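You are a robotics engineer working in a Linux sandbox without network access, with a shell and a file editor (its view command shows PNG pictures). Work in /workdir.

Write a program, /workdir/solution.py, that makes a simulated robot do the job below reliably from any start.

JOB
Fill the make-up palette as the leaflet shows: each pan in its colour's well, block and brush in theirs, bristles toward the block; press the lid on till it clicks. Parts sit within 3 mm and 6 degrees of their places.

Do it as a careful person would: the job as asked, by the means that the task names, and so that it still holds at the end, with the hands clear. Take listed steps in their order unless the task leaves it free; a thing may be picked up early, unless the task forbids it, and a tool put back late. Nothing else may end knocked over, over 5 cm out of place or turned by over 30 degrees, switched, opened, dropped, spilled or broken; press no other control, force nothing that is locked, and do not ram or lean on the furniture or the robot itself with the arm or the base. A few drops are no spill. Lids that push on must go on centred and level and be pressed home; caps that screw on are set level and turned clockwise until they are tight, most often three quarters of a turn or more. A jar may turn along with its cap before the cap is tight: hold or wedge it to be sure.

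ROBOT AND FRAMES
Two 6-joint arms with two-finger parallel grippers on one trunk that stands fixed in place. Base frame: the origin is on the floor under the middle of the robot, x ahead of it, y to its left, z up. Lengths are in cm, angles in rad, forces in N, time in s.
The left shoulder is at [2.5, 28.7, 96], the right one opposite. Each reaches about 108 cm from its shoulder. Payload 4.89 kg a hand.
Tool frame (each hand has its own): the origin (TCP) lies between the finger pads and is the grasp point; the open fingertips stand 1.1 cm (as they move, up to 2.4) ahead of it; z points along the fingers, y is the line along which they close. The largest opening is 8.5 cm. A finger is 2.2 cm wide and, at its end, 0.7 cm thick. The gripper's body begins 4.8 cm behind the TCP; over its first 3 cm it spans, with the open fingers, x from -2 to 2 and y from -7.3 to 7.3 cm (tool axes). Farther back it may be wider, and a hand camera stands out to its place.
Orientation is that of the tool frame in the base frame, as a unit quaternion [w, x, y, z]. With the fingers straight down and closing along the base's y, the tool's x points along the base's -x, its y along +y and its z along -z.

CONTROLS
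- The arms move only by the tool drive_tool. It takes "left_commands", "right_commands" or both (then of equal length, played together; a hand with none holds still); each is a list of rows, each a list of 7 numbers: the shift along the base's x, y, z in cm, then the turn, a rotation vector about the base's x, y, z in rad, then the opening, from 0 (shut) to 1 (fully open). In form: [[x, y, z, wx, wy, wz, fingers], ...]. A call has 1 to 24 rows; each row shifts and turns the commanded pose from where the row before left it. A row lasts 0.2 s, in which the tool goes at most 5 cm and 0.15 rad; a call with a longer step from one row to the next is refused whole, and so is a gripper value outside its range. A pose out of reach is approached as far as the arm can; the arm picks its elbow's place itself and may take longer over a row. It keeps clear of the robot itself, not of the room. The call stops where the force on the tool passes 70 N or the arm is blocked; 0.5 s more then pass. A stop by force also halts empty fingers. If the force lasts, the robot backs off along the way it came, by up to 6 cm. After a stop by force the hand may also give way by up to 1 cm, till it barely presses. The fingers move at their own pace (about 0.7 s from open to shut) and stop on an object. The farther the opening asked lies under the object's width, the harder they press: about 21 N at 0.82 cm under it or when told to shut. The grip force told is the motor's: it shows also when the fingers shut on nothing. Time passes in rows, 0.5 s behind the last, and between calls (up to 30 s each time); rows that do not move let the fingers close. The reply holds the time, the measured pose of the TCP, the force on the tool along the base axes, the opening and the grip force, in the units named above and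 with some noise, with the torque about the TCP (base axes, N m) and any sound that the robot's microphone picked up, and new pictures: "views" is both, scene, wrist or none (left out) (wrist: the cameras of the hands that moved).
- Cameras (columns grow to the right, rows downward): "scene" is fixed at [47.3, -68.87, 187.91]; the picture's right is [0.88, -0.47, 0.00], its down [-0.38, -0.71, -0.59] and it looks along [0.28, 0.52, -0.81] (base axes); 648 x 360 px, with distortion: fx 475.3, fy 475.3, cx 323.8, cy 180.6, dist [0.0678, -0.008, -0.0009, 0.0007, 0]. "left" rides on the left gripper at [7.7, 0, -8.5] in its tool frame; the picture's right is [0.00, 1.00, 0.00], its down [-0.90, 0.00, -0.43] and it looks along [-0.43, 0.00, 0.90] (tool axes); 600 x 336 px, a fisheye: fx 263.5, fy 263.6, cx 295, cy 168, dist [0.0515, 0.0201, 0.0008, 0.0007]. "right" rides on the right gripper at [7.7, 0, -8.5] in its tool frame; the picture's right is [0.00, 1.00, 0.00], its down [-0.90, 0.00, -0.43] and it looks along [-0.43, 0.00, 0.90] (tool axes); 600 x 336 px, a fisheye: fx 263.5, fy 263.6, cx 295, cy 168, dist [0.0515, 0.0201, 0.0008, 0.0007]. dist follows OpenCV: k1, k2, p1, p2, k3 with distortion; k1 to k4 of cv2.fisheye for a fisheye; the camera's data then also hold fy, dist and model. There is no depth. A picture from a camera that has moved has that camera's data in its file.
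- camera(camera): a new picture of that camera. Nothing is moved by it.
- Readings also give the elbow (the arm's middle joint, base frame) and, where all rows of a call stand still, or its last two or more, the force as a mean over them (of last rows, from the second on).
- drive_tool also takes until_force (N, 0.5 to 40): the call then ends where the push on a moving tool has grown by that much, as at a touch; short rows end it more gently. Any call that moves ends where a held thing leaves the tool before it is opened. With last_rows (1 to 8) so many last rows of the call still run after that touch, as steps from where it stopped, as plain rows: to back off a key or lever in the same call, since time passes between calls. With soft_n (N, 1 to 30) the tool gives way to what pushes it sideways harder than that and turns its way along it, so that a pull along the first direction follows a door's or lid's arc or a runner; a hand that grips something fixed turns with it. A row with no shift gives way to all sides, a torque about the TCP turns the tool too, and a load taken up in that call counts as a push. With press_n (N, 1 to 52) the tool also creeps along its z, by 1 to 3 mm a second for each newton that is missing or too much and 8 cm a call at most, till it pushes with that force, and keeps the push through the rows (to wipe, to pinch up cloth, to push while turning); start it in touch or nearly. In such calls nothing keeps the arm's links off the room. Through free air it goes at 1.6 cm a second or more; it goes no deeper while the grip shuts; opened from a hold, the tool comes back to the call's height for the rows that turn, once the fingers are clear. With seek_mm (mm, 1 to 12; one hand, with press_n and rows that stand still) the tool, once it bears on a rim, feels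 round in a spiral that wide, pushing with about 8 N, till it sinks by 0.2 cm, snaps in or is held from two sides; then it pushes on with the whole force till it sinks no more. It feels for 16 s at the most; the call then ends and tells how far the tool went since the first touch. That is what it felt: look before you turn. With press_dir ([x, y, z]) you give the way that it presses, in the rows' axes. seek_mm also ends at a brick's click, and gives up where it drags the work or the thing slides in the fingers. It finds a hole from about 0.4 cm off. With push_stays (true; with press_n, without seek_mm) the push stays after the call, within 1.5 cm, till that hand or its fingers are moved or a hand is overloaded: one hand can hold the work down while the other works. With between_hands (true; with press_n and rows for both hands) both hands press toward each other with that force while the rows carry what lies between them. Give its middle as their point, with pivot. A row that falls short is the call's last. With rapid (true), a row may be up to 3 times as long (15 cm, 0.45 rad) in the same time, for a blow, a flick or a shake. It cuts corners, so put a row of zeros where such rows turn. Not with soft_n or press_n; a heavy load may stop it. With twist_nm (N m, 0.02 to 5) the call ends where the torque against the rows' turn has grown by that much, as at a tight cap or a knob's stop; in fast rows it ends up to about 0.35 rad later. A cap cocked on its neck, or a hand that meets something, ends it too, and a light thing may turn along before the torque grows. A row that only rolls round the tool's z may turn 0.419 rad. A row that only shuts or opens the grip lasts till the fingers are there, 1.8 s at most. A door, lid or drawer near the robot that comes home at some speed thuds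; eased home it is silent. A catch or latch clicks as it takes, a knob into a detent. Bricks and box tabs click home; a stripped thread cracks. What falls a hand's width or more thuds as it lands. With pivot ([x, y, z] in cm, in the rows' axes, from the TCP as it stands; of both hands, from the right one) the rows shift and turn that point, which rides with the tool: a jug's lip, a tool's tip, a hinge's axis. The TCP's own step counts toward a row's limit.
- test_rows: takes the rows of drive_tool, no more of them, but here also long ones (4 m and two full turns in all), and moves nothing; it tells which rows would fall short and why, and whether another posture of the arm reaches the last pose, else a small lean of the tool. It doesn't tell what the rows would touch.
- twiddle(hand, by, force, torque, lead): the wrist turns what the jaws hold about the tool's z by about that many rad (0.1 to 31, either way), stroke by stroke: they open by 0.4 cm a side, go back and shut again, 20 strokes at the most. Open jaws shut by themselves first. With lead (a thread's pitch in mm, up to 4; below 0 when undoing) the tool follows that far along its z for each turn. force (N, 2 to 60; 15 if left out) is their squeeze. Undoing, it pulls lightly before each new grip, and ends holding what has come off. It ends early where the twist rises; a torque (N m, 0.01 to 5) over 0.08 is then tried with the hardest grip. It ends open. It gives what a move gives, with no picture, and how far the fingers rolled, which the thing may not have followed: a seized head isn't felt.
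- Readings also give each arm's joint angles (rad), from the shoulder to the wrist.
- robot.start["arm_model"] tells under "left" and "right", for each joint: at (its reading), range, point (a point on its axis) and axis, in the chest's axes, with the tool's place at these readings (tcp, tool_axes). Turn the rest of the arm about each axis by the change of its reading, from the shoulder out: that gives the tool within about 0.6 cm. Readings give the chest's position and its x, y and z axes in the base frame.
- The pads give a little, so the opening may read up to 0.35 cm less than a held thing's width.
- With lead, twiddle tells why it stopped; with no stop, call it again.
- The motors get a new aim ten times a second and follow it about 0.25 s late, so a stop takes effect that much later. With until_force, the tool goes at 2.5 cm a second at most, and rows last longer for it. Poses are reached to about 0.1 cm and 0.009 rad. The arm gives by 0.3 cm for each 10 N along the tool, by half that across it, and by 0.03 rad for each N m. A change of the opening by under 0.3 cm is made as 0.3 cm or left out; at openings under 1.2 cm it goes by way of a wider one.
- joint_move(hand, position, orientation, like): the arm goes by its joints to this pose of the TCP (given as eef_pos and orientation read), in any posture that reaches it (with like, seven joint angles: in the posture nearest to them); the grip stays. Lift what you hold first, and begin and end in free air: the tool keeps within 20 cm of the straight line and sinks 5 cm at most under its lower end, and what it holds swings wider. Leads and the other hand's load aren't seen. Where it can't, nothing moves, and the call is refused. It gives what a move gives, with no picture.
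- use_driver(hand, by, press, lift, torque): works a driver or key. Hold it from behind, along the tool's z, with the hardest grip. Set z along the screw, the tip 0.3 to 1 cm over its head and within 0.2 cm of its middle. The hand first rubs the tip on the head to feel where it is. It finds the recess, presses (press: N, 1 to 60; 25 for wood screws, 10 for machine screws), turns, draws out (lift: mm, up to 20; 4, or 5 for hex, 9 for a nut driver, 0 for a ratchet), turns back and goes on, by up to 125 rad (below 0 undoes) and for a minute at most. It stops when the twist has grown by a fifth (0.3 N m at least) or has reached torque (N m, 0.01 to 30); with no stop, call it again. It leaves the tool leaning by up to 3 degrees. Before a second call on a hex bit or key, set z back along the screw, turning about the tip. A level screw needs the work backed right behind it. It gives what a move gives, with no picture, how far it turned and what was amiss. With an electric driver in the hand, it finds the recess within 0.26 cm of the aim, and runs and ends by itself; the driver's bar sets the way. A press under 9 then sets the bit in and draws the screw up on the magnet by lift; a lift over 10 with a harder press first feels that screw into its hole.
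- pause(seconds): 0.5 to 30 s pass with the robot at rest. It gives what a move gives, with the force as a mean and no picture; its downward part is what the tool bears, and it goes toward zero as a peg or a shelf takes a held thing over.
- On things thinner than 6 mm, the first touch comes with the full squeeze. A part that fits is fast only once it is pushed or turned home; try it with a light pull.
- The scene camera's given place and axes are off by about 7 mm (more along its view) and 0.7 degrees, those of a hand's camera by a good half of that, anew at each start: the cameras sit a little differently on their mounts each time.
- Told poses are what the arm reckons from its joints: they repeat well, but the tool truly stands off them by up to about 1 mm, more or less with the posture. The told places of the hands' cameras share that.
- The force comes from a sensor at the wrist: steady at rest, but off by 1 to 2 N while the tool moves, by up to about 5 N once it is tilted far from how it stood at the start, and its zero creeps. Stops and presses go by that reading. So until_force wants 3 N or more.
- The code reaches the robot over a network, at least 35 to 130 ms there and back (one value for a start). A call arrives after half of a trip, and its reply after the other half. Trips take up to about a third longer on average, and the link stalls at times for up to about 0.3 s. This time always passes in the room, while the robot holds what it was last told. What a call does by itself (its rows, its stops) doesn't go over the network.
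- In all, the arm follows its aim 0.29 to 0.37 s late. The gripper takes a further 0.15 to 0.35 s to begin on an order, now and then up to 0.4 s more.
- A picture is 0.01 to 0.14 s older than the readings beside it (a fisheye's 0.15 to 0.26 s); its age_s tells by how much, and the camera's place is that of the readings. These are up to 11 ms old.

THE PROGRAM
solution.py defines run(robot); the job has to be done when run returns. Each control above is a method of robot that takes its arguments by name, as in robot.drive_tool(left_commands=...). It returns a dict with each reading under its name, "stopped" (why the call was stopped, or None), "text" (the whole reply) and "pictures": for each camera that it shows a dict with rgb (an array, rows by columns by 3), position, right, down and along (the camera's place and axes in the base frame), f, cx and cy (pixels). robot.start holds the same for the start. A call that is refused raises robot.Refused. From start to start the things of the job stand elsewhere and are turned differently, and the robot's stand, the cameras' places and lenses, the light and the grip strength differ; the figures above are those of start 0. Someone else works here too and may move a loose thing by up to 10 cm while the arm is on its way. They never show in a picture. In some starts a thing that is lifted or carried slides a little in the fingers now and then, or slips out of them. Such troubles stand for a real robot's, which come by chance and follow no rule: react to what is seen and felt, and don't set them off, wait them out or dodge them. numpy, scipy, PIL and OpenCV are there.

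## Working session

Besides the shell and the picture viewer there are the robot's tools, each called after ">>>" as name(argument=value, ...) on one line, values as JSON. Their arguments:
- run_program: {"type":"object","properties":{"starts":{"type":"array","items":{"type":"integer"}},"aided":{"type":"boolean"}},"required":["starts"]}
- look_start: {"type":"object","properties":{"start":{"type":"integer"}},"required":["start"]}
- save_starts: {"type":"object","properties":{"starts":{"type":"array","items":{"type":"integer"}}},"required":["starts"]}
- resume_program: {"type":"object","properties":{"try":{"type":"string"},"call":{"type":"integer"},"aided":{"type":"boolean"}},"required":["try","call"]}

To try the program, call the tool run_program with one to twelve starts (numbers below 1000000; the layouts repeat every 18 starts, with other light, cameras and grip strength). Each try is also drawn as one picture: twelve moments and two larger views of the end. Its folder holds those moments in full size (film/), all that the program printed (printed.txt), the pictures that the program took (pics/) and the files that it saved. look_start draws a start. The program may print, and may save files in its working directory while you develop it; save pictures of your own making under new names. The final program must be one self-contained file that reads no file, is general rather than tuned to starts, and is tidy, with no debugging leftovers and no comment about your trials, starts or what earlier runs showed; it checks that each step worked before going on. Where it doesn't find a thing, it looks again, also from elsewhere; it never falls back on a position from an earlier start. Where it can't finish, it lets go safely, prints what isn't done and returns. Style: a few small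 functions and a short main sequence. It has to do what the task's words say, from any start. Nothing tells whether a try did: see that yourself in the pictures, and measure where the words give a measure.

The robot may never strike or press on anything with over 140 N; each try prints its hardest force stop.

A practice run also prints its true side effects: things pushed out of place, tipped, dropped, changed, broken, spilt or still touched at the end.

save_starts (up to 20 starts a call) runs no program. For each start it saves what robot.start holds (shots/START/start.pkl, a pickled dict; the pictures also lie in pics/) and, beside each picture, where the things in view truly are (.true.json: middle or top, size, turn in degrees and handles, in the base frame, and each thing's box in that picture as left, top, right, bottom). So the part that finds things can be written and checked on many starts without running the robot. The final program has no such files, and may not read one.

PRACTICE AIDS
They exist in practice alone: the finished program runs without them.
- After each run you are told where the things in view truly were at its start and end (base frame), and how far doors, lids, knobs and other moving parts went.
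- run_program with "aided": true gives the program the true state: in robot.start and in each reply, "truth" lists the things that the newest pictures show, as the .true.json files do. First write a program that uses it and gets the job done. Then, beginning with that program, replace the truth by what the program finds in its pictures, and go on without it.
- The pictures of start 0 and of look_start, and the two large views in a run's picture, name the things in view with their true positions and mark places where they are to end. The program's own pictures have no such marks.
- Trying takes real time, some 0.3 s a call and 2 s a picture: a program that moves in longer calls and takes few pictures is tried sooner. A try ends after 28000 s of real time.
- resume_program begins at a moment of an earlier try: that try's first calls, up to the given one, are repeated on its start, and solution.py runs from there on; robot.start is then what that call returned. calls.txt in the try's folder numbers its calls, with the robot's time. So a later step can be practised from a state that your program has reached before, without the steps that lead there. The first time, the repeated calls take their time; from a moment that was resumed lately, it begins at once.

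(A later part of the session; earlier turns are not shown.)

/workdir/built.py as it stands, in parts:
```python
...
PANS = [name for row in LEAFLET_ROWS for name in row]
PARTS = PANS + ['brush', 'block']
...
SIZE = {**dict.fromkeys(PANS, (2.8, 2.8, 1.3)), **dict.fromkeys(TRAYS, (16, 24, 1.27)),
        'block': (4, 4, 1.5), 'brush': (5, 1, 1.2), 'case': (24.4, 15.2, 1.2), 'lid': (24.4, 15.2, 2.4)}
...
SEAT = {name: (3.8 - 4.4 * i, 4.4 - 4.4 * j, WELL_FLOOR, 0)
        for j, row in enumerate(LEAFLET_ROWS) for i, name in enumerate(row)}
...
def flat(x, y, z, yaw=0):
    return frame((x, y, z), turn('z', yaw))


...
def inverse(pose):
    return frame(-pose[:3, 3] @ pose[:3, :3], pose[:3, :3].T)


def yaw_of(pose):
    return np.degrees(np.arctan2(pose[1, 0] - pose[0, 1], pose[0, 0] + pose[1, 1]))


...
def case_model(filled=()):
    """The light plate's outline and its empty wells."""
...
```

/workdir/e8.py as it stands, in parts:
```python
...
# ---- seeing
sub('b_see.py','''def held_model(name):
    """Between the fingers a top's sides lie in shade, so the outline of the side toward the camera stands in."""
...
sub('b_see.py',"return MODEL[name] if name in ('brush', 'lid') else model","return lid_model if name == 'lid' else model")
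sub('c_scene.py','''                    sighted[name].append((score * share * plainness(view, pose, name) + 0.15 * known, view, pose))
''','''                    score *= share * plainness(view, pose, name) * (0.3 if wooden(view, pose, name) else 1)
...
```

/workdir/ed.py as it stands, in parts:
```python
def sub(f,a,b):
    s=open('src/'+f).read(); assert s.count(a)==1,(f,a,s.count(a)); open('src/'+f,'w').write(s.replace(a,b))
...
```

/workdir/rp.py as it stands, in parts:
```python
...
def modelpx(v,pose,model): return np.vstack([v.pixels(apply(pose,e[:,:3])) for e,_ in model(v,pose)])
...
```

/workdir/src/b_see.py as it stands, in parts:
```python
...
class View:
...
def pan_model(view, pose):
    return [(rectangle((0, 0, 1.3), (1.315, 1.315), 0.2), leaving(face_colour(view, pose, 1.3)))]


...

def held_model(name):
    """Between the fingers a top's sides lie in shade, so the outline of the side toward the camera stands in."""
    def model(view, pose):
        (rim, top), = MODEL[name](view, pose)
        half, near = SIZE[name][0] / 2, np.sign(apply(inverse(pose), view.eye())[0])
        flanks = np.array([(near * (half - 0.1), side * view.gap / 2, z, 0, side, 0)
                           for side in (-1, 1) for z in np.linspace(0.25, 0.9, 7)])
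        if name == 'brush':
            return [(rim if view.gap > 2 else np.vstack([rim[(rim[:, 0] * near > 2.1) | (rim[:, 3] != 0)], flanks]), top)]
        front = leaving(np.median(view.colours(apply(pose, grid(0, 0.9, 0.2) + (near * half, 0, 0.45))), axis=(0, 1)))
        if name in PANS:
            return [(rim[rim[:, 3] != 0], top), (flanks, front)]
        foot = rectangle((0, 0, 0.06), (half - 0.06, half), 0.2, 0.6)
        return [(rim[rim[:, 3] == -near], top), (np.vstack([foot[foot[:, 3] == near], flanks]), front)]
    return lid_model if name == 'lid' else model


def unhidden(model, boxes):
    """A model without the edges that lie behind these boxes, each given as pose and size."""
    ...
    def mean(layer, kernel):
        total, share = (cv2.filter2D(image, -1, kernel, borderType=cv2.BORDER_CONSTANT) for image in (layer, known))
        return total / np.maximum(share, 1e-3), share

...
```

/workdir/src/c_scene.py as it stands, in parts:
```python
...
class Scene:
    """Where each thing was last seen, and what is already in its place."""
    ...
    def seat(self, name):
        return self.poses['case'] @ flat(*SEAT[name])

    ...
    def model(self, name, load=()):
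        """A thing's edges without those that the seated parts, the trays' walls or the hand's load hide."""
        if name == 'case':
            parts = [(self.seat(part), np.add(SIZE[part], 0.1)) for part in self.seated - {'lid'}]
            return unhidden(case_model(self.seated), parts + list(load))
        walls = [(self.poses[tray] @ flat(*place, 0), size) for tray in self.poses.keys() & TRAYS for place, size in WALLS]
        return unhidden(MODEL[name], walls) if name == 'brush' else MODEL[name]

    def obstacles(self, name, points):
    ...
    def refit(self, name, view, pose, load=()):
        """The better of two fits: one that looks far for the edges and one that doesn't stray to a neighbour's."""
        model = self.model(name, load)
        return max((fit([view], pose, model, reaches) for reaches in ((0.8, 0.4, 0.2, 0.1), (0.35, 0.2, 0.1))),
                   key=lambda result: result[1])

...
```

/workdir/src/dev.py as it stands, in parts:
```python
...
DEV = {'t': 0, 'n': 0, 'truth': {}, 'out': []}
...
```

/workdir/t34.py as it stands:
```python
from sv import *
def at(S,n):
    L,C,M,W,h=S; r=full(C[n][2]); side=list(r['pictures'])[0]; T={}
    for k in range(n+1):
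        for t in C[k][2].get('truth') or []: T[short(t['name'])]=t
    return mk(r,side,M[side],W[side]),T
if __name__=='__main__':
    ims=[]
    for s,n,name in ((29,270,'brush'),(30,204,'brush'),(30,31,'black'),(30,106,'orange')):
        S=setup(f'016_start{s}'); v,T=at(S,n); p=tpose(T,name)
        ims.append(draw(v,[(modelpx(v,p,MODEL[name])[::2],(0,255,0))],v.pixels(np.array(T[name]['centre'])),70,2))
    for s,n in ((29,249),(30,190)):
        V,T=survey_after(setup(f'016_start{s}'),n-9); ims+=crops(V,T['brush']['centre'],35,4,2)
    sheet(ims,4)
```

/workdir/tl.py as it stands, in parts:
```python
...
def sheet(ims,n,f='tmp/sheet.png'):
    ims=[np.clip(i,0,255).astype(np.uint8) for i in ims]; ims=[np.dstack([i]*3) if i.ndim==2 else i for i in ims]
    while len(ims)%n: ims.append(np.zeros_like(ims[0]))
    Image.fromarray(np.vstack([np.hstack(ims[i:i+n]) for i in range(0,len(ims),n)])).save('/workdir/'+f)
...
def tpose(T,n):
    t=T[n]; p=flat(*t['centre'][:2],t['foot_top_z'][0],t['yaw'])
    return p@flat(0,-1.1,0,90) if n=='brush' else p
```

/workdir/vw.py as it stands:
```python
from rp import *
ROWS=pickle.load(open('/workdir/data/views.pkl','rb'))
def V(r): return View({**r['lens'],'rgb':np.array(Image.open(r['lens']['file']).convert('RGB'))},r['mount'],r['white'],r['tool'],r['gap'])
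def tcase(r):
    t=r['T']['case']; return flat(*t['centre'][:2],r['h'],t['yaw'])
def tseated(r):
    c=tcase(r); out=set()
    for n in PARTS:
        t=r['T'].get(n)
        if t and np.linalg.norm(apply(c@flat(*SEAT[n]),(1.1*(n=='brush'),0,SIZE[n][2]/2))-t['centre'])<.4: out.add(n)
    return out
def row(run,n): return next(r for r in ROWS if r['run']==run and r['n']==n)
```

```bash
cd /workdir; cat t35.py rp.py; ls runs/019_start72/pics | sed -n '1,3p;$p'; sed -n 1,3p runs/019_start72/calls.txt; grep -nE "^ *(30[5-9]|31[0-9]|32[0-9]|33[0-6])\b" runs/019_start72/calls.txt | cut -c1-200
```

```text
from t34 import *
import pickle
# all pictures of the case with many seated parts
rows=[]
for d in sorted(glob.glob('runs/01[4-9]*')):
    run=os.path.basename(d)
    try: S=setup(run)
    except Exception as e: print(run,e); continue
    L,C,M,W,h=S
    if len(M)<2: continue
    ns=sorted({int(l.split()[0]) for l in L if ' follow case' in l}); T={}
    for k,(_,_,r) in enumerate(C):
        for t in r.get('truth') or []: T[short(t['name'])]=t
        if r['pictures'] and 'scene' not in r['pictures']:
            side=list(r['pictures'])[0]
            if k>20: rows.append(dict(run=run,n=k,side=side,lens={**r['pictures'][side],'rgb':None},mount=M[side],white=W[side],tool=toolpose(r,side),gap=r[side+'_finger_gap'],T=dict(T),h=h,case=k in ns,fresh=[short(t['name']) for t in r.get('truth') or []],log=[l[10:] for l in L if l.split()[0]==str(k)]))
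pickle.dump(rows,open('data/views.pkl','wb')); print(len(rows),sum(r['case'] for r in rows))
from tl import *
import tl,os,re
def load(run):
    d=f'/workdir/runs/{run}'; f=open(d+'/calls.pkl','rb'); C=[]
    while True:
        try: C.append(pickle.load(f))
        except EOFError: break
    pics=sorted(glob.glob(d+'/pics/*.png'),key=lambda p:int(os.path.basename(p).split('_')[0]))
    pics=[p for p in pics if not os.path.basename(p).startswith('000')]; i=0
    for n,(name,kw,r) in enumerate(C):
        for k,p in r['pictures'].items():
            if n==0: p['file']=f'{d}/pics/000_{k}.png'
            else:
                p['file']=pics[i]; i+=1; assert p['file'].endswith(k+'.png'),(n,k,p['file'])
    return C
def full(r):
    for p in r['pictures'].values():
        if p['rgb'] is None: p['rgb']=np.array(Image.open(p['file']).convert('RGB'))
    return r
class Done(BaseException): pass
class Replay:
    class Refused(Exception): pass
    def __init__(s,C,upto=10**9): s.C=C; s.i=0; s.start=full(C[0][2]); s.upto=min(upto,len(C)-1)
    def __getattr__(s,name):
        def call(**kw):
            s.i+=1
            if s.i>s.upto: raise Done()
            return full(s.C[s.i][2])
        return call
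def source(run):
    """the run's own program as a module dict"""
    g={}; exec(compile(open(f'/workdir/runs/{run}/solution.py').read(),'sol','exec'),g); return g
def harvest(run,funcs,upto=10**9):
    """replay the run's own program; record the arguments and results of some functions"""
    import copy
    g=source(run); g['DEV']['quiet']=True; out=[]
    def wrapf(name,f):
        def w(*a,**k):
            rec=dict(f=name,n=g['DEV']['n'],truth=dict(g['DEV']['truth']),args=[pack(x) for x in a]); out.append(rec)
            r=f(*a,**k); rec['res']=pack(r); rec['after']=[pack(x) for x in a if type(x).__name__=='Scene']; return r
        return w
    def pack(x):
        t=type(x).__name__
        if t=='View': return dict(view=1,lens={**x.lens,'rgb':None},mount=x.mount.copy(),white=x.white,tool=x.tool,gap=x.gap)
        if t=='Scene': return dict(scene=1,poses={k:v.copy() for k,v in x.poses.items()},seated=set(x.seated),height=x.height)
        if t=='Move': return dict(move=1,side=x.arm.side,grip=x.grip._asdict(),source=x.source,target=x.target,final=x.final,scene=pack(x.arm.scene))
        if t=='Arm': return x.side
        if isinstance(x,np.ndarray): return x.copy()
        if isinstance(x,list): return [pack(y) for y in x]
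        return x
    for n in funcs: g[n]=wrapf(n,g[n])
    try: g['run'](Replay(load(run),upto))
    except Done: pass
    return out
def unview(d):
    return View({**d['lens'],'rgb':np.array(Image.open(d['lens']['file']).convert('RGB'))},d['mount'],d['white'],d['tool'],d['gap'])
def unscene(d):
    s=Scene(); s.poses=dict(d['poses']); s.seated=set(d['seated']); s.height=d['height']; return s
def draw(v,items,c,r=45,k=4,text=''):
    M=np.array([[-k,0,k*(r+c[0])],[0,-k,k*(r+c[1])]],float); im=cv2.warpAffine(v.rgb,M,(2*r*k,2*r*k),flags=cv2.INTER_CUBIC).clip(0,255).astype(np.uint8)
    for px,col in items:
        for p in px: cv2.circle(im,tuple(np.round((M@[*p,1])*8).astype(int)),9,col,-1,cv2.LINE_AA,3)
    cv2.putText(im,text,(3,14),0,.5,(255,255,0),1)
    return im
def modelpx(v,pose,model): return np.vstack([v.pixels(apply(pose,e[:,:3])) for e,_ in model(v,pose)])
def foundpx(v,pose,model,reach=.1): return np.vstack([find_edges(v,pose,e,s,reach)[1] for e,s in model(v,pose)])
if __name__=='__main__':
    for run in sys.argv[1:]:
        pickle.dump(harvest(run,['in_hand','follow_case','sits','aim','take_stock','set_down','take']),open(f'data/h{run}.pkl','wb'))
000_left.json
000_left.png
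000_right.json
421_left.png
1 0.1 s camera
2 2.5 s drive_tool
3 5.7 s drive_tool
305:305 829.4 s drive_tool
306:306 831.0 s drive_tool
307:307 833.7 s drive_tool
308:308 835.3 s drive_tool
309:309 837.9 s drive_tool
310:310 842.8 s drive_tool
311:311 844.3 s drive_tool
312:312 847.4 s drive_tool
313:313 851.4 s drive_tool
314:314 853.3 s drive_tool
315:315 855.2 s drive_tool
316:316 856.8 s drive_tool
317:317 859.8 s drive_tool
318:318 864.8 s drive_tool
319:319 866.1 s drive_tool
320:320 869.1 s drive_tool
321:321 872.8 s drive_tool
322:322 874.8 s drive_tool
323:323 876.7 s drive_tool
324:324 878.3 s drive_tool
325:325 880.6 s drive_tool
326:326 882.0 s drive_tool
327:327 884.2 s drive_tool
328:328 889.1 s drive_tool
329:329 890.5 s drive_tool
330:330 893.8 s drive_tool
331:331 897.3 s drive_tool
332:332 899.3 s drive_tool
333:333 900.4 s drive_tool
334:334 903.0 s drive_tool
335:335 904.4 s drive_tool
336:336 906.3 s drive_tool
```

```bash
cd /workdir; python3 t35.py; cat > t53.py <<'E'
from vw import *
ims=[]
for n in (302,307,315,323):
    r=row('019_start72',n); v=V(r); c=tcase(r); print(n,'case' in r['fresh'],r['T']['case']['centre'],r['T']['lid']['centre'],r['T']['block']['centre'])
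    im=cv2.resize(v.rgb,None,fx=1.6,fy=1.6,interpolation=cv2.INTER_CUBIC).clip(0,255).astype(np.uint8)
    for p in modelpx(v,c,case_model(PANS+['block'])): cv2.circle(im,tuple(np.round((p+.5)*1.6-.5).astype(int)),1,(0,255,0),-1)
    ims.append(im)
sheet(ims,2)
E
python3 t53.py
```

```text
014_start19 cannot access local variable 'h' where it is not associated with a value
014_start22 cannot access local variable 'h' where it is not associated with a value
015_start7 cannot access local variable 'h' where it is not associated with a value
5041 2019
302 True [94.6, 8.1, 75.0] [74.0, 7.8, 75.9] [98.5, -0.5, 75.5]
307 True [94.6, 8.1, 75.0] [94.6, 8.2, 78.7] [98.5, -0.5, 75.5]
315 True [94.5, 8.2, 75.0] [94.6, 9.0, 78.8] [98.5, -0.4, 75.5]
323 True [94.5, 8.2, 75.0] [94.4, 9.8, 78.8] [98.5, -0.3, 75.5]
```

View /workdir/tmp/sheet.png

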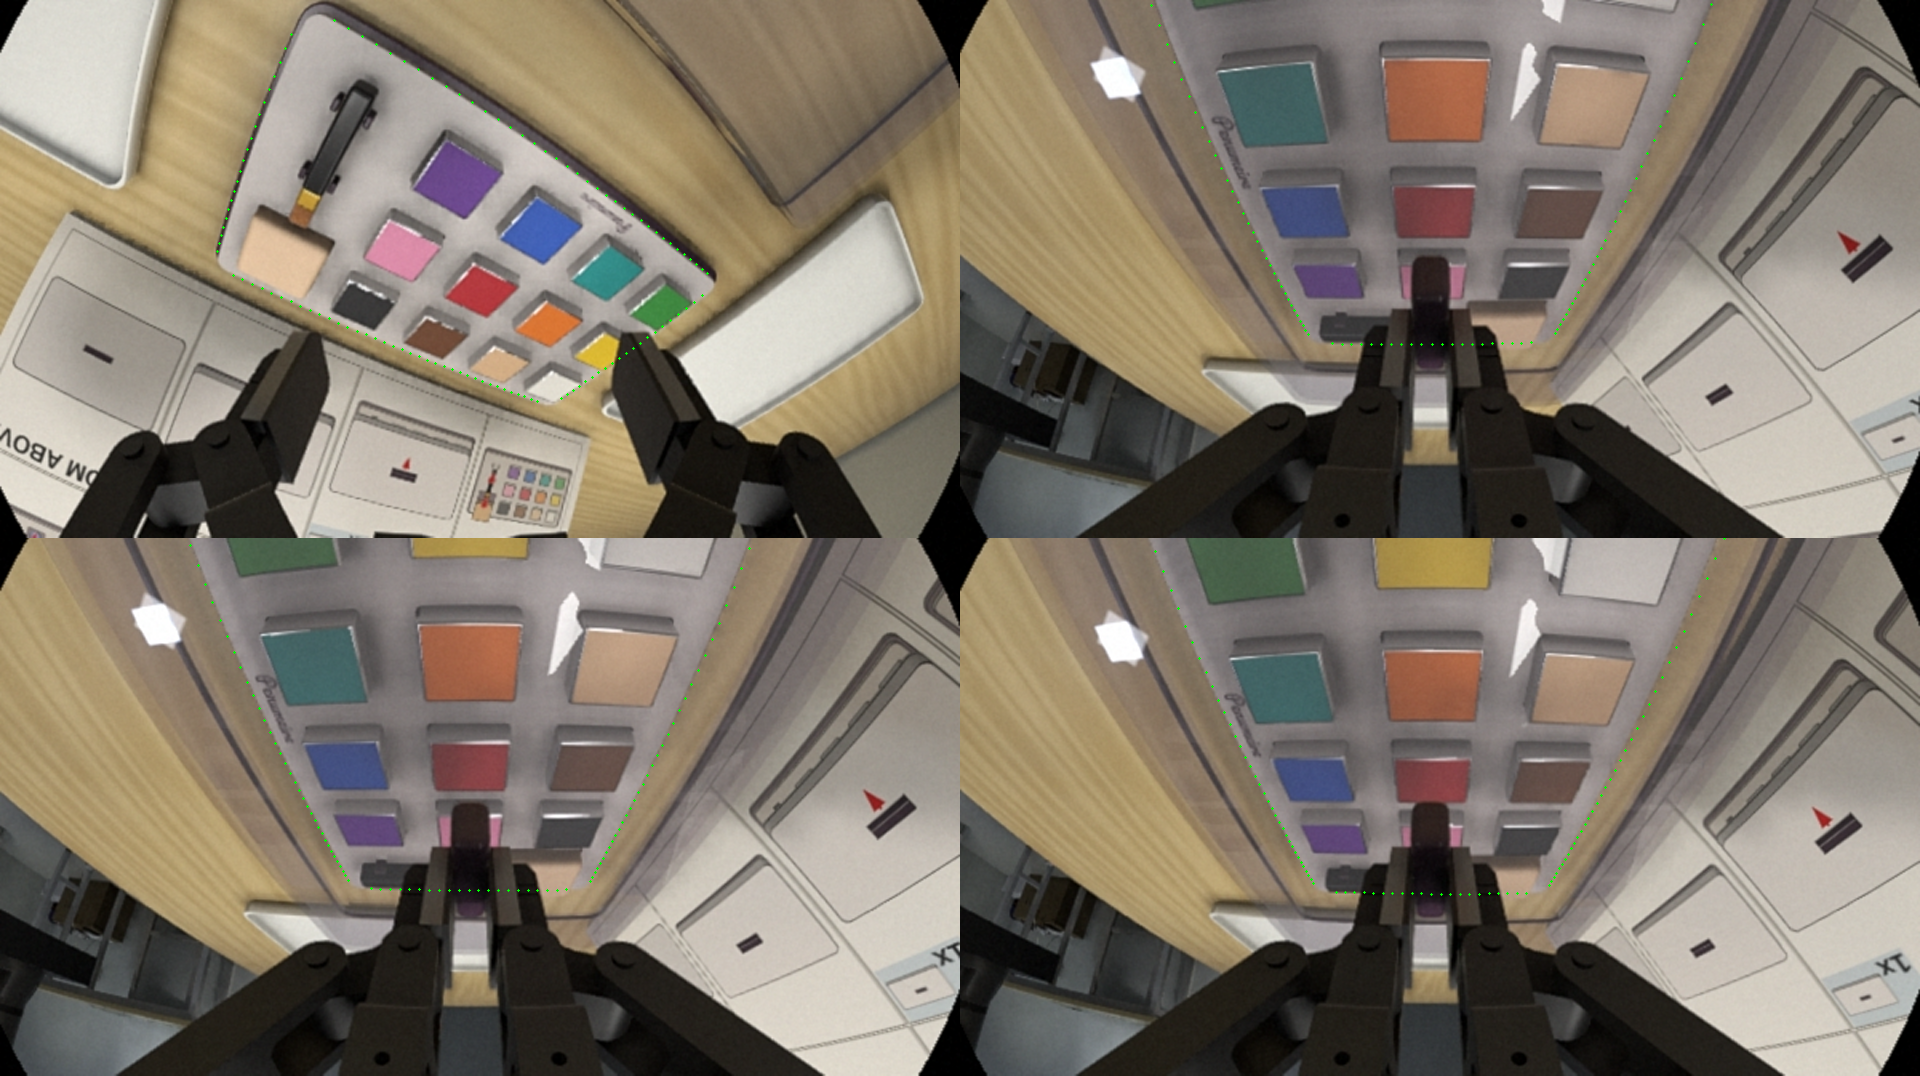

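```bash
cd /workdir; cp -r src src_019; cat ed.py; python3 - <<'E'
from ed import *
sub('c_scene.py','''        if name == 'case':
            parts = [(self.seat(part), np.add(SIZE[part], 0.1)) for part in self.seated - {'lid'}]
            return unhidden(case_model(self.seated), parts + list(load))
''','''        if name == 'case':
            parts = [(self.seat(part), np.add(SIZE[part], 0.1)) for part in self.seated - {'lid'}]
            plate, pans = unhidden(case_model(self.seated), parts), seated_model(self.seated)
            if DEV.get('old'): return unhidden(plate, load)  # dev
            return unhidden(lambda view, pose: plate(view, pose) + pans(view, pose), load)
''')
sub('b_see.py','''def held_model(name):''','''def seated_model(filled):
    """The tops of the pans that sit in the case."""
    return lambda view, pose: [(edges + (*SEAT[name][:3], 0, 0, 0), signal) for name in PANS if name in filled
                               for edges, signal in pan_model(view, pose @ flat(*SEAT[name]))]


def held_model(name):''')
E
cat > t54.py <<'E'
from vw import *
import time,random
from multiprocessing import Pool
def one(r):
    v=V(r); c=tcase(r); s=Scene(); s.height=r['h']; s.poses['case']=c; s.seated=tseated(r)
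    load=[]; held=None
    for n in PARTS+['lid']:
        t=r['T'].get(n)
        if t and n not in s.seated and np.linalg.norm(np.array(t['centre'][:2])-r['tool'][:2,3])<3.5 and t['centre'][2]>76.5 and r['gap']<4.2:
            held=n
            if n!='lid': load=[(tpose(r['T'],n),np.add(SIZE[n],.3))]
    out=[]
    rng=np.random.default_rng(r['n']); g=c@flat(*rng.normal(0,.12,2),0,rng.normal(0,.3))
    for old in (1,0):
        DEV['old']=old; t=time.time(); p,sh=s.refit('case',v,g,load); e=inverse(c)@p
        out+=[e[0,3],e[1,3],yaw_of(e),sh,time.time()-t]
    return r['run'],r['n'],held,len(s.seated),out
if __name__=='__main__':
    R=[r for r in ROWS if r['case'] and 'case' in r['fresh'] and r['run'][:3] in('017','019') and len(tseated(r))>2]
    print(len(R))
    res=Pool(2).map(one,R); pickle.dump(res,open('tmp/t54.pkl','wb'))
    for lab,f in (('lid',lambda x:x[2]=='lid'),('held',lambda x:x[2] not in(None,'lid')),('free',lambda x:x[2] is None)):
        A=np.array([x[4] for x in res if f(x)]); print(lab,len(A))
        for o in (0,5): print('  ',np.percentile(np.abs(A[:,o:o+3]),[50,95,100],axis=0).round(2).tolist(),'share',np.percentile(A[:,o+3],[0,2,10,50]).round(2),A[:,o+4].mean().round(2))
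    for x in res:
        if x[4][8]<.75 or max(abs(x[4][5]),abs(x[4][6]))>.35: print(x[:4],np.round(x[4],2))
E
export OMP_NUM_THREADS=1; time python3 t54.py
```

```text
def sub(f,a,b):
    s=open('src/'+f).read(); assert s.count(a)==1,(f,a,s.count(a)); open('src/'+f,'w').write(s.replace(a,b))
def between(f,a,b,new):
    s=open('src/'+f).read(); i=s.index(a); j=s.index(b,i) if b else len(s); open('src/'+f,'w').write(s[:i]+new+s[j:])
792
lid 23
   [[0.07, 0.07, 0.18], [1.95, 0.12, 0.43], [3.11, 0.14, 0.46]] share [0.79 0.83 0.91 1.  ] 0.07
   [[0.05, 0.07, 0.21], [0.21, 0.12, 0.57], [0.21, 0.15, 0.63]] share [0.64 0.68 0.76 0.87] 0.57
held 296
   [[0.06, 0.08, 0.25], [0.19, 0.17, 0.52], [0.27, 0.27, 0.73]] share [0.83 0.89 0.96 1.  ] 0.08
   [[0.06, 0.08, 0.24], [0.2, 0.18, 0.54], [0.31, 0.24, 0.79]] share [0.45 0.54 0.58 0.85] 0.43
free 473
   [[0.07, 0.07, 0.26], [0.2, 0.16, 0.48], [0.4, 0.26, 0.66]] share [0.76 0.79 0.94 0.99] 0.08
   [[0.06, 0.07, 0.25], [0.21, 0.16, 0.51], [0.4, 0.27, 0.68]] share [0.21 0.21 0.68 0.9 ] 0.49
('017_start36', 136, 'purple', 8) [ 0.02  0.11 -0.07  0.99  0.1   0.04  0.11 -0.14  0.61  0.38]
('017_start36', 140, None, 9) [ 0.    0.12 -0.13  1.    0.08  0.06  0.11 -0.33  0.69  0.5 ]
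('017_start36', 146, 'blue', 9) [ 0.02  0.11 -0.12  1.    0.07  0.04  0.12 -0.1   0.52  0.4 ]
('017_start36', 152, None, 10) [ 0.04  0.11 -0.1   1.    0.07  0.07  0.11 -0.14  0.62  0.53]
('017_start36', 157, 'teal', 10) [ 0.05  0.11 -0.17  1.    0.07  0.07  0.09 -0.24  0.52  0.52]
('017_start36', 163, None, 11) [ 0.06  0.1  -0.17  0.97  0.07  0.08  0.06 -0.22  0.69  0.51]
('017_start37', 101, None, 7) [-0.13  0.08  0.38  1.    0.09 -0.13  0.07  0.33  0.73  0.42]
('017_start37', 117, 'purple', 8) [-0.15  0.14  0.48  1.    0.1  -0.15  0.14  0.47  0.57  0.35]
('017_start37', 123, None, 9) [-0.17  0.14  0.31  1.    0.08 -0.14  0.15  0.22  0.66  0.52]
('017_start37', 129, 'blue', 9) [-0.18 -0.06  0.2   1.    0.08 -0.17 -0.06  0.13  0.58  0.4 ]
('017_start37', 138, None, 10) [-0.11 -0.01  0.31  1.    0.08 -0.05 -0.03  0.27  0.67  0.54]
('017_start37', 143, 'teal', 10) [-0.1   0.01  0.19  1.    0.07 -0.08 -0.02  0.15  0.64  0.48]
('017_start37', 149, None, 11) [-0.08 -0.04 -0.19  1.    0.07 -0.05 -0.07 -0.18  0.74  0.47]
('017_start37', 155, 'green', 11) [-0.06  0.13 -0.12  1.    0.06  0.    0.06 -0.01  0.7   0.52]
('017_start38', 140, 'green', 11) [-0.01 -0.08 -0.35  0.97  0.11  0.01 -0.12 -0.11  0.73  0.65]
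('017_start38', 182, 'lid', 14) [-0.07  0.12 -0.05  1.    0.05  0.06  0.11 -0.01  0.64  0.62]
('017_start39', 138, 'purple', 8) [ 0.04 -0.02  0.06  1.    0.07  0.05 -0.02  0.01  0.56  0.35]
('017_start39', 144, None, 9) [-0.02 -0.06 -0.18  1.    0.07  0.02 -0.06 -0.24  0.68  0.43]
('017_start39', 149, 'blue', 9) [ 0.   -0.08 -0.12  1.    0.07  0.01 -0.08 -0.11  0.56  0.4 ]
('017_start39', 153, None, 10) [ 0.01 -0.07 -0.17  1.    0.07  0.04 -0.07 -0.29  0.63  0.57]
('017_start39', 158, 'teal', 10) [ 0.04 -0.1  -0.19  1.    0.08  0.05 -0.11 -0.23  0.64  0.48]
('017_start39', 164, None, 11) [ 0.   -0.03 -0.11  1.    0.06  0.05 -0.03 -0.27  0.71  0.54]
('017_start39', 304, 'block', 12) [ 0.04 -0.07 -0.42  0.97  0.08  0.03 -0.06 -0.45  0.71  0.61]
('017_start39', 308, None, 13) [-0.   -0.05 -0.38  0.9   0.13  0.03 -0.04 -0.53  0.75  0.52]
('017_start40', 128, 'purple', 8) [-0.09  0.16  0.48  1.    0.1  -0.08  0.16  0.42  0.6   0.46]
('017_start40', 134, None, 9) [-0.12  0.14  0.36  1.    0.08 -0.09  0.13  0.27  0.73  0.39]
('017_start40', 139, 'blue', 9) [-0.08  0.12  0.39  1.    0.08 -0.07  0.12  0.37  0.62  0.47]
('017_start40', 150, 'teal', 10) [-0.04  0.16  0.03  1.    0.07 -0.01  0.15 -0.04  0.6   0.47]
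('017_start40', 156, None, 11) [ 0.04  0.21 -0.27  1.    0.07  0.06  0.19 -0.29  0.74  0.49]
('017_start40', 172, 'green', 11) [ 0.04  0.2  -0.31  0.96  0.11  0.09  0.17 -0.47  0.65  0.57]
('017_start41', 105, 'purple', 8) [-0.02  0.12  0.02  1.    0.07 -0.01  0.12 -0.04  0.63  0.35]
('017_start41', 114, 'blue', 9) [-0.02  0.15  0.03  1.    0.07 -0.    0.15 -0.01  0.59  0.38]
('017_start41', 120, None, 10) [-0.    0.15 -0.09  1.    0.07  0.03  0.13 -0.18  0.72  0.49]
('017_start41', 125, 'teal', 10) [ 0.03  0.14 -0.11  1.    0.08  0.07  0.13 -0.17  0.67  0.58]
('017_start42', 120, 'purple', 8) [ 0.1   0.17 -0.41  1.    0.1   0.11  0.17 -0.42  0.54  0.32]
('017_start42', 126, None, 9) [0.09 0.26 0.47 1.   0.07 0.12 0.27 0.45 0.67 0.45]
('017_start42', 132, 'blue', 9) [-0.21  0.11  0.49  1.    0.07 -0.19  0.11  0.48  0.55  0.4 ]
('017_start42', 138, None, 10) [-0.21  0.02  0.32  1.    0.06 -0.15  0.    0.24  0.64  0.52]
('017_start42', 143, 'teal', 10) [-0.17 -0.01  0.27  1.    0.07 -0.13 -0.02  0.21  0.64  0.52]
('017_start42', 149, None, 11) [-0.18  0.03  0.23  1.    0.08 -0.15  0.02  0.23  0.74  0.5 ]
('017_start43', 105, 'purple', 8) [-0.19 -0.04 -0.54  1.    0.08 -0.18 -0.04 -0.6   0.59  0.37]
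('017_start43', 111, None, 9) [-0.19  0.01 -0.44  1.    0.08 -0.16  0.   -0.56  0.7   0.43]
('017_start43', 116, 'blue', 9) [-0.19 -0.02 -0.53  1.    0.08 -0.18 -0.02 -0.58  0.71  0.45]
('017_start43', 127, 'teal', 10) [-0.15 -0.04  0.28  1.    0.07 -0.12 -0.06  0.22  0.68  0.54]
('017_start43', 133, None, 11) [-0.09 -0.    0.11  1.    0.07 -0.07 -0.01  0.04  0.75  0.5 ]
('017_start43', 138, 'green', 11) [-0.06  0.01  0.11  1.    0.07 -0.01 -0.01 -0.01  0.73  0.57]
('017_start44', 134, 'purple', 8) [-0.01 -0.14  0.    0.99  0.07  0.   -0.13 -0.07  0.61  0.36]
('017_start44', 140, None, 9) [ 0.02 -0.11 -0.    1.    0.08  0.07 -0.11 -0.12  0.65  0.53]
('017_start44', 145, 'blue', 9) [ 0.05 -0.08 -0.06  1.    0.08  0.06 -0.08 -0.03  0.56  0.45]
('017_start44', 151, None, 10) [ 0.04 -0.09 -0.19  1.    0.08  0.1  -0.1  -0.3   0.68  0.56]
('017_start44', 156, 'teal', 10) [ 0.09 -0.07 -0.29  1.    0.08  0.11 -0.09 -0.32  0.69  0.54]
('017_start44', 160, None, 11) [ 0.06 -0.07 -0.21  1.    0.09  0.08 -0.08 -0.17  0.73  0.61]
('017_start45', 151, 'purple', 8) [0.1  0.1  0.21 0.99 0.09 0.12 0.09 0.13 0.57 0.53]
('017_start45', 155, None, 9) [0.11 0.1  0.2  1.   0.07 0.15 0.07 0.15 0.68 0.48]
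('017_start45', 161, 'blue', 9) [-0.04  0.19  0.2   1.    0.07 -0.04  0.18  0.16  0.64  0.43]
('017_start45', 172, 'teal', 10) [-0.04  0.14  0.36  0.99  0.08 -0.05  0.12  0.29  0.59  0.47]
('017_start45', 176, None, 11) [-0.01  0.15  0.41  1.    0.07 -0.01  0.13  0.29  0.74  0.49]
('017_start46', 114, 'purple', 8) [ 0.1  -0.03 -0.47  0.99  0.09  0.11 -0.03 -0.54  0.59  0.42]
('017_start46', 120, None, 9) [ 0.18 -0.02  0.16  1.    0.08  0.24 -0.02  0.03  0.67  0.5 ]
('017_start46', 125, 'blue', 9) [ 0.17 -0.01  0.18  1.    0.13  0.2  -0.02  0.2   0.72  0.55]
('017_start46', 134, 'teal', 10) [ 0.19 -0.04  0.15  1.    0.06  0.23 -0.04  0.14  0.65  0.44]
('017_start46', 140, None, 11) [0.23 0.02 0.05 0.99 0.08 0.28 0.02 0.04 0.72 0.58]
('017_start47', 103, 'purple', 8) [-0.07  0.07 -0.07  1.    0.07 -0.06  0.07 -0.14  0.58  0.33]
('017_start47', 109, None, 9) [-0.13  0.06 -0.31  1.    0.06 -0.07  0.07 -0.42  0.63  0.43]
('017_start47', 125, 'teal', 10) [-0.03  0.06  0.18  1.    0.07  0.01  0.07  0.2   0.62  0.64]
('017_start47', 129, None, 11) [-0.02  0.03  0.14  1.    0.07  0.01  0.03  0.18  0.71  0.6 ]
('017_start47', 214, 'block', 12) [-0.05  0.02 -0.05  1.    0.09 -0.1   0.02  0.12  0.71  0.63]
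('017_start47', 218, None, 13) [-0.08  0.03 -0.16  0.96  0.09 -0.11  0.01  0.1   0.7   0.72]
('019_start48', 123, 'purple', 8) [ 0.02 -0.06  0.23  1.    0.08  0.02 -0.06  0.22  0.55  0.33]
('019_start48', 129, None, 9) [ 0.   -0.09  0.44  1.    0.09  0.03 -0.09  0.39  0.68  0.43]
('019_start48', 134, 'blue', 9) [ 0.01 -0.06  0.39  1.    0.08  0.03 -0.05  0.42  0.54  0.42]
('019_start48', 140, None, 10) [-0.05 -0.04  0.3   1.    0.08 -0.01 -0.05  0.27  0.69  0.53]
('019_start48', 145, 'teal', 10) [-0.03 -0.03  0.23  1.    0.07  0.05 -0.05  0.16  0.56  0.58]
('019_start48', 151, None, 11) [ 0.07 -0.04  0.4   0.97  0.07  0.11 -0.05  0.31  0.71  0.48]
('019_start49', 110, 'purple', 8) [-0.1  -0.02  0.46  1.    0.07 -0.08 -0.01  0.39  0.58  0.33]
('019_start49', 114, None, 9) [-0.09 -0.03  0.44  0.99  0.07 -0.05 -0.03  0.33  0.72  0.37]
('019_start49', 130, 'teal', 10) [-0.09 -0.09 -0.    1.    0.08 -0.11 -0.11 -0.11  0.64  0.44]
('019_start50', 173, 'purple', 8) [ 0.16  0.05 -0.34  1.    0.09  0.16  0.05 -0.35  0.54  0.37]
('019_start50', 179, None, 9) [0.13 0.1  0.48 1.   0.09 0.18 0.1  0.31 0.68 0.47]
('019_start50', 184, 'blue', 9) [0.13 0.09 0.55 1.   0.09 0.17 0.07 0.47 0.66 0.55]
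('019_start50', 188, None, 10) [0.17 0.13 0.46 1.   0.09 0.2  0.09 0.51 0.71 0.61]
('019_start50', 193, 'teal', 10) [0.17 0.09 0.44 1.   0.09 0.19 0.07 0.44 0.65 0.5 ]
('019_start51', 129, 'yellow', 7) [0.12 0.17 0.44 0.95 0.09 0.13 0.15 0.3  0.75 0.45]
('019_start51', 140, 'purple', 8) [0.03 0.21 0.49 1.   0.09 0.04 0.21 0.48 0.54 0.37]
('019_start51', 144, None, 9) [0.05 0.19 0.5  1.   0.1  0.1  0.17 0.31 0.62 0.54]
('019_start51', 149, 'blue', 9) [0.1  0.19 0.47 1.   0.08 0.1  0.19 0.46 0.54 0.43]
('019_start51', 153, None, 10) [0.06 0.19 0.46 1.   0.07 0.08 0.18 0.37 0.58 0.61]
('019_start51', 158, 'teal', 10) [0.1  0.19 0.35 0.99 0.07 0.12 0.17 0.29 0.56 0.48]
('019_start51', 162, None, 11) [0.11 0.18 0.4  1.   0.08 0.14 0.16 0.36 0.72 0.61]
('019_start51', 178, 'green', 11) [0.13 0.17 0.34 0.98 0.07 0.18 0.16 0.16 0.62 0.76]
('019_start51', 182, None, 12) [0.12 0.18 0.31 0.96 0.08 0.14 0.17 0.17 0.74 0.71]
('019_start52', 105, 'yellow', 7) [ 0.02 -0.11 -0.29  1.    0.1   0.02 -0.11 -0.33  0.74  0.42]
('019_start52', 114, 'purple', 8) [-0.05 -0.1  -0.22  1.    0.07 -0.05 -0.1  -0.22  0.55  0.3 ]
('019_start52', 120, None, 9) [-0.01 -0.06  0.42  0.97  0.08  0.01 -0.06  0.38  0.72  0.45]
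('019_start52', 145, 'green', 11) [ 0.01 -0.06  0.01  1.    0.08  0.04 -0.07 -0.04  0.75  0.53]
('019_start53', 137, 'yellow', 7) [ 0.05 -0.04 -0.41  1.    0.1   0.05 -0.04 -0.45  0.72  0.47]
('019_start53', 141, None, 8) [ 0.08 -0.02 -0.44  0.99  0.09  0.09 -0.04 -0.49  0.73  0.54]
('019_start53', 146, 'purple', 8) [ 0.02 -0.03 -0.35  1.    0.09  0.02 -0.03 -0.35  0.54  0.35]
('019_start53', 152, None, 9) [-0.02 -0.02 -0.23  1.    0.08  0.01 -0.02 -0.35  0.68  0.47]
('019_start53', 157, 'blue', 9) [-0.01 -0.01 -0.34  1.    0.09  0.01 -0.01 -0.33  0.55  0.48]
('019_start53', 163, None, 10) [ 0.06  0.02 -0.25  1.    0.08  0.11  0.02 -0.44  0.65  0.72]
('019_start53', 168, 'teal', 10) [ 0.07  0.02 -0.31  1.    0.08  0.09  0.01 -0.35  0.59  0.57]
('019_start72', 174, 'purple', 8) [-0.09  0.03 -0.25  1.    0.07 -0.07  0.03 -0.33  0.62  0.36]
('019_start72', 182, None, 9) [-0.13 -0.01  0.6   0.99  0.07 -0.1  -0.02  0.46  0.74  0.47]
('019_start72', 187, 'blue', 9) [-0.11  0.    0.55  1.    0.08 -0.1   0.    0.55  0.45  0.42]
('019_start72', 191, None, 10) [-0.12 -0.01  0.58  1.    0.06 -0.09 -0.02  0.5   0.55  0.5 ]
('019_start72', 196, 'teal', 10) [-0.07 -0.03  0.49  1.    0.07 -0.09 -0.05  0.42  0.55  0.44]
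('019_start72', 204, None, 11) [-0.06  0.04 -0.25  0.96  0.06 -0.06  0.02 -0.48  0.65  0.55]
('019_start72', 246, 'purple', 11) [-0.18  0.06 -0.35  0.98  0.07 -0.17  0.04 -0.41  0.68  0.56]
('019_start72', 307, 'lid', 14) [-1.96  0.02 -0.34  0.91  0.1  -0.03  0.02 -0.63  0.73  0.61]
('019_start72', 337, None, 13) [-0.08  0.09  0.41  0.9   0.1  -0.08  0.09  0.41  0.21  0.64]
('019_start72', 338, None, 13) [-0.06  0.04  0.4   0.8   0.09 -0.04  0.04  0.36  0.61  0.48]
('019_start72', 339, None, 13) [-0.04  0.    0.35  0.84  0.13 -0.03  0.    0.23  0.41  0.72]
('019_start72', 341, None, 13) [0.35 0.08 0.42 0.93 0.09 0.35 0.08 0.42 0.21 0.6 ]
('019_start72', 342, None, 13) [-0.06  0.08  0.44  0.96  0.09 -0.06  0.08  0.44  0.22  0.62]
('019_start72', 343, None, 13) [-0.07  0.04  0.39  0.77  0.09 -0.04  0.03  0.36  0.63  0.47]
('019_start72', 344, None, 13) [-0.1   0.01  0.31  0.86  0.1  -0.09  0.01  0.17  0.45  0.69]
('019_start72', 345, None, 13) [-0.07  0.06  0.33  0.78  0.08 -0.02  0.03  0.6   0.74  0.63]
('019_start72', 346, None, 13) [-0.09  0.1   0.41  0.9   0.08 -0.09  0.1   0.41  0.21  0.56]
('019_start72', 347, None, 13) [-0.08  0.09  0.4   0.96  0.1  -0.08  0.09  0.4   0.22  0.61]
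('019_start72', 348, None, 13) [-0.08  0.03  0.4   0.78  0.11 -0.05  0.03  0.4   0.6   0.57]
('019_start72', 349, None, 13) [-0.07  0.01  0.36  0.89  0.12 -0.07  0.    0.23  0.42  0.69]
('019_start72', 350, None, 13) [-0.09  0.07  0.32  0.79  0.08 -0.05  0.03  0.58  0.74  0.54]
('019_start72', 351, None, 13) [-0.09  0.09  0.44  0.92  0.09 -0.09  0.09  0.44  0.21  0.59]
('019_start72', 352, None, 13) [0.33 0.08 0.44 0.91 0.08 0.33 0.08 0.44 0.21 0.57]
('019_start72', 353, None, 13) [-0.07  0.05  0.39  0.77  0.09 -0.05  0.05  0.36  0.62  0.5 ]
('019_start72', 354, None, 13) [-0.07  0.01  0.35  0.88  0.1  -0.07  0.01  0.21  0.43  0.76]
('019_start72', 356, None, 13) [-0.12  0.1   0.41  0.92  0.09 -0.12  0.1   0.41  0.21  0.53]
('019_start72', 357, None, 13) [-0.11  0.1   0.43  0.9   0.08 -0.11  0.1   0.43  0.21  0.54]
('019_start72', 358, None, 13) [-0.08  0.06  0.36  0.76  0.09 -0.06  0.05  0.3   0.61  0.5 ]
('019_start72', 359, None, 13) [-0.07 -0.01  0.35  0.84  0.12 -0.08 -0.01  0.19  0.37  0.73]
('019_start72', 360, None, 13) [-0.08  0.03  0.32  0.78  0.09 -0.04 -0.    0.52  0.75  0.65]
('019_start72', 361, None, 13) [-0.07  0.1   0.46  0.9   0.09 -0.07  0.1   0.46  0.21  0.62]
('019_start72', 362, None, 13) [0.4  0.13 0.39 0.94 0.1  0.4  0.13 0.39 0.21 0.6 ]
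('019_start72', 363, None, 13) [-0.07  0.02  0.4   0.76  0.1  -0.04  0.02  0.36  0.61  0.54]
('019_start72', 364, None, 13) [-0.05  0.01  0.35  0.84  0.11 -0.09  0.02  0.2   0.37  0.59]
('019_start72', 365, None, 13) [-0.08  0.07  0.36  0.8   0.07 -0.03  0.03  0.57  0.75  0.48]
('019_start72', 366, None, 13) [-0.07  0.13  0.47  0.92  0.09 -0.07  0.13  0.47  0.21  0.58]
('019_start72', 367, None, 13) [-0.16  0.1   0.39  0.96  0.08 -0.16  0.1   0.39  0.22  0.5 ]
('019_start72', 368, None, 13) [-0.05  0.06  0.36  0.79  0.07 -0.01  0.04  0.44  0.64  0.43]
('019_start72', 369, None, 13) [-0.05  0.03  0.36  0.86  0.11 -0.05  0.03  0.18  0.43  0.62]
('019_start72', 370, None, 13) [-0.09  0.05  0.33  0.78  0.07 -0.05  0.03  0.54  0.74  0.57]
('019_start72', 371, None, 13) [-0.1   0.1   0.42  0.88  0.07 -0.1   0.1   0.42  0.21  0.51]
('019_start73', 128, 'purple', 8) [0.11 0.02 0.32 1.   0.08 0.11 0.02 0.31 0.55 0.33]
('019_start73', 134, None, 9) [0.09 0.12 0.24 1.   0.08 0.12 0.11 0.12 0.67 0.42]
('019_start73', 140, 'blue', 9) [-0.11  0.15  0.13  1.    0.07 -0.1   0.15  0.12  0.56  0.39]
('019_start73', 146, None, 10) [-0.09  0.09 -0.1   1.    0.07 -0.05  0.07 -0.15  0.68  0.43]
('019_start73', 151, 'teal', 10) [-0.08  0.06 -0.12  1.    0.07 -0.07  0.04 -0.12  0.68  0.4 ]
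('019_start73', 157, None, 11) [-0.04  0.15 -0.49  1.    0.07 -0.02  0.14 -0.43  0.75  0.43]
('019_start74', 68, 'white', 3) [ 0.14  0.05 -0.05  1.    0.08  0.13  0.06  0.02  0.75  0.19]
('019_start74', 198, None, 14) [-0.12 -0.03  0.16  0.87  0.07 -0.17 -0.06 -0.08  0.75  0.69]
('019_start75', 125, 'purple', 8) [-0.11 -0.01 -0.08  1.    0.08 -0.11 -0.01 -0.09  0.56  0.37]
('019_start75', 131, None, 9) [-0.08 -0.02 -0.21  0.99  0.08 -0.05 -0.01 -0.25  0.65  0.57]
('019_start75', 136, 'blue', 9) [-0.05 -0.02 -0.22  1.    0.08 -0.04 -0.02 -0.21  0.51  0.47]
('019_start75', 140, None, 10) [-0.05 -0.04 -0.24  1.    0.08 -0.02 -0.05 -0.3   0.57  0.64]
('019_start75', 145, 'teal', 10) [-0.01 -0.04 -0.3   0.99  0.08  0.   -0.04 -0.32  0.55  0.56]
('019_start75', 149, None, 11) [-0.02 -0.04 -0.3   1.    0.08 -0.02 -0.05 -0.26  0.65  0.66]
('019_start75', 165, 'green', 11) [-0.03 -0.03 -0.36  1.    0.06  0.01 -0.05 -0.47  0.63  0.61]
('019_start75', 171, None, 12) [ 0.03 -0.03 -0.36  0.97  0.07  0.04 -0.04 -0.47  0.73  0.51]
('019_start76', 114, 'purple', 8) [-0.08  0.16  0.49  1.    0.07 -0.07  0.16  0.41  0.61  0.34]
('019_start76', 120, None, 9) [-0.1   0.17  0.03  1.    0.06 -0.05  0.15 -0.06  0.72  0.44]
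('019_start76', 125, 'blue', 9) [-0.1   0.19  0.02  1.    0.07 -0.08  0.19 -0.01  0.65  0.39]
('019_start76', 136, 'teal', 10) [-0.11  0.15  0.06  1.    0.07 -0.06  0.13  0.01  0.61  0.68]
('019_start76', 140, None, 11) [-0.07  0.13  0.07  1.    0.05 -0.03  0.1  -0.01  0.73  0.4 ]
('019_start76', 156, 'green', 11) [-0.05  0.13  0.01  0.98  0.07 -0.02  0.1  -0.03  0.64  0.38]
('019_start77', 114, 'purple', 8) [-0.08 -0.05  0.24  1.    0.07 -0.08 -0.05  0.23  0.55  0.28]
('019_start77', 120, None, 9) [-0.12 -0.1  -0.01  1.    0.07 -0.09 -0.1  -0.07  0.69  0.4 ]
('019_start77', 125, 'blue', 9) [-0.09 -0.11 -0.01  1.    0.07 -0.08 -0.11  0.01  0.56  0.4 ]
('019_start77', 129, None, 10) [-0.12 -0.11  0.06  1.    0.07 -0.08 -0.12 -0.1   0.66  0.46]
('019_start77', 134, 'teal', 10) [-0.07 -0.13 -0.06  1.    0.07 -0.07 -0.14 -0.09  0.66  0.4 ]
('019_start77', 138, None, 11) [-0.1  -0.14 -0.04  1.    0.06 -0.07 -0.15 -0.16  0.74  0.45]
real	3m48.856s
user	7m20.501s
sys	0m0.824s
```

```bash
cd /workdir; awk '$1>=336 && $1<=342' runs/019_start72/log.txt | cut -c1-150; cat > t55.py <<'E'
from vw import *
ims=[V(row('019_start72',n)).rgb for n in (337,338,339,340)]
sheet(ims,2)
E
python3 t55.py
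```

```text
336  906s TROUBLE the lid does not go in
337  910s  follow case 0.52 [-0.28 -0.37  0.  ] [ 0.   0.  -1.8] E[18.67  3.8   0.12] 1
337  910s case 0.27 [98.35 -4.33 74.12] yaw -92.7 lean 0 E[ 23.05 -11.23   0.12] -2
338  913s  follow case 0.50 [-0.2  -0.42  0.  ] [ 0.   0.  -1.8] E[18.63  3.72  0.12] 0
338  913s case 0.25 [98.6  -4.08 74.12] yaw -90.7 lean 0 E[ 23.3  -10.98   0.12] 0
339  915s  follow case 0.50 [-0.34 -0.4   0.  ] [ 0.   0.  -1.7] E[18.64  3.86  0.12] 1
339  915s case 0.26 [98.35 -4.58 74.12] yaw -94.7 lean 0 E[ 23.05 -11.48   0.12] -4
340  917s  follow case 0.47 [-0.41 -0.18  0.  ] [ 0.   0.  -3.5] E[18.86  3.93  0.12] -1
340  917s case 0.28 [98.6  -4.33 74.12] yaw -92.7 lean 0 E[ 23.3  -11.23   0.12] -2
341  920s  follow case 0.44 [-0.29 -0.45  0.  ] [ 0.  0. -1.] E[18.6   3.81  0.12] 1
341  920s case 0.29 [98.35 -4.33 74.12] yaw -92.7 lean 0 E[ 23.05 -11.23   0.12] -2
341  920s TROUBLE the case is not to be seen
342  922s  follow case 0.45 [-0.29 -0.4   0.  ] [ 0.   0.  -1.1] E[18.65  3.81  0.12] 1
342  922s case 0.27 [98.35 -4.33 74.12] yaw -94.7 lean 0 E[ 23.05 -11.23   0.12] -4
```

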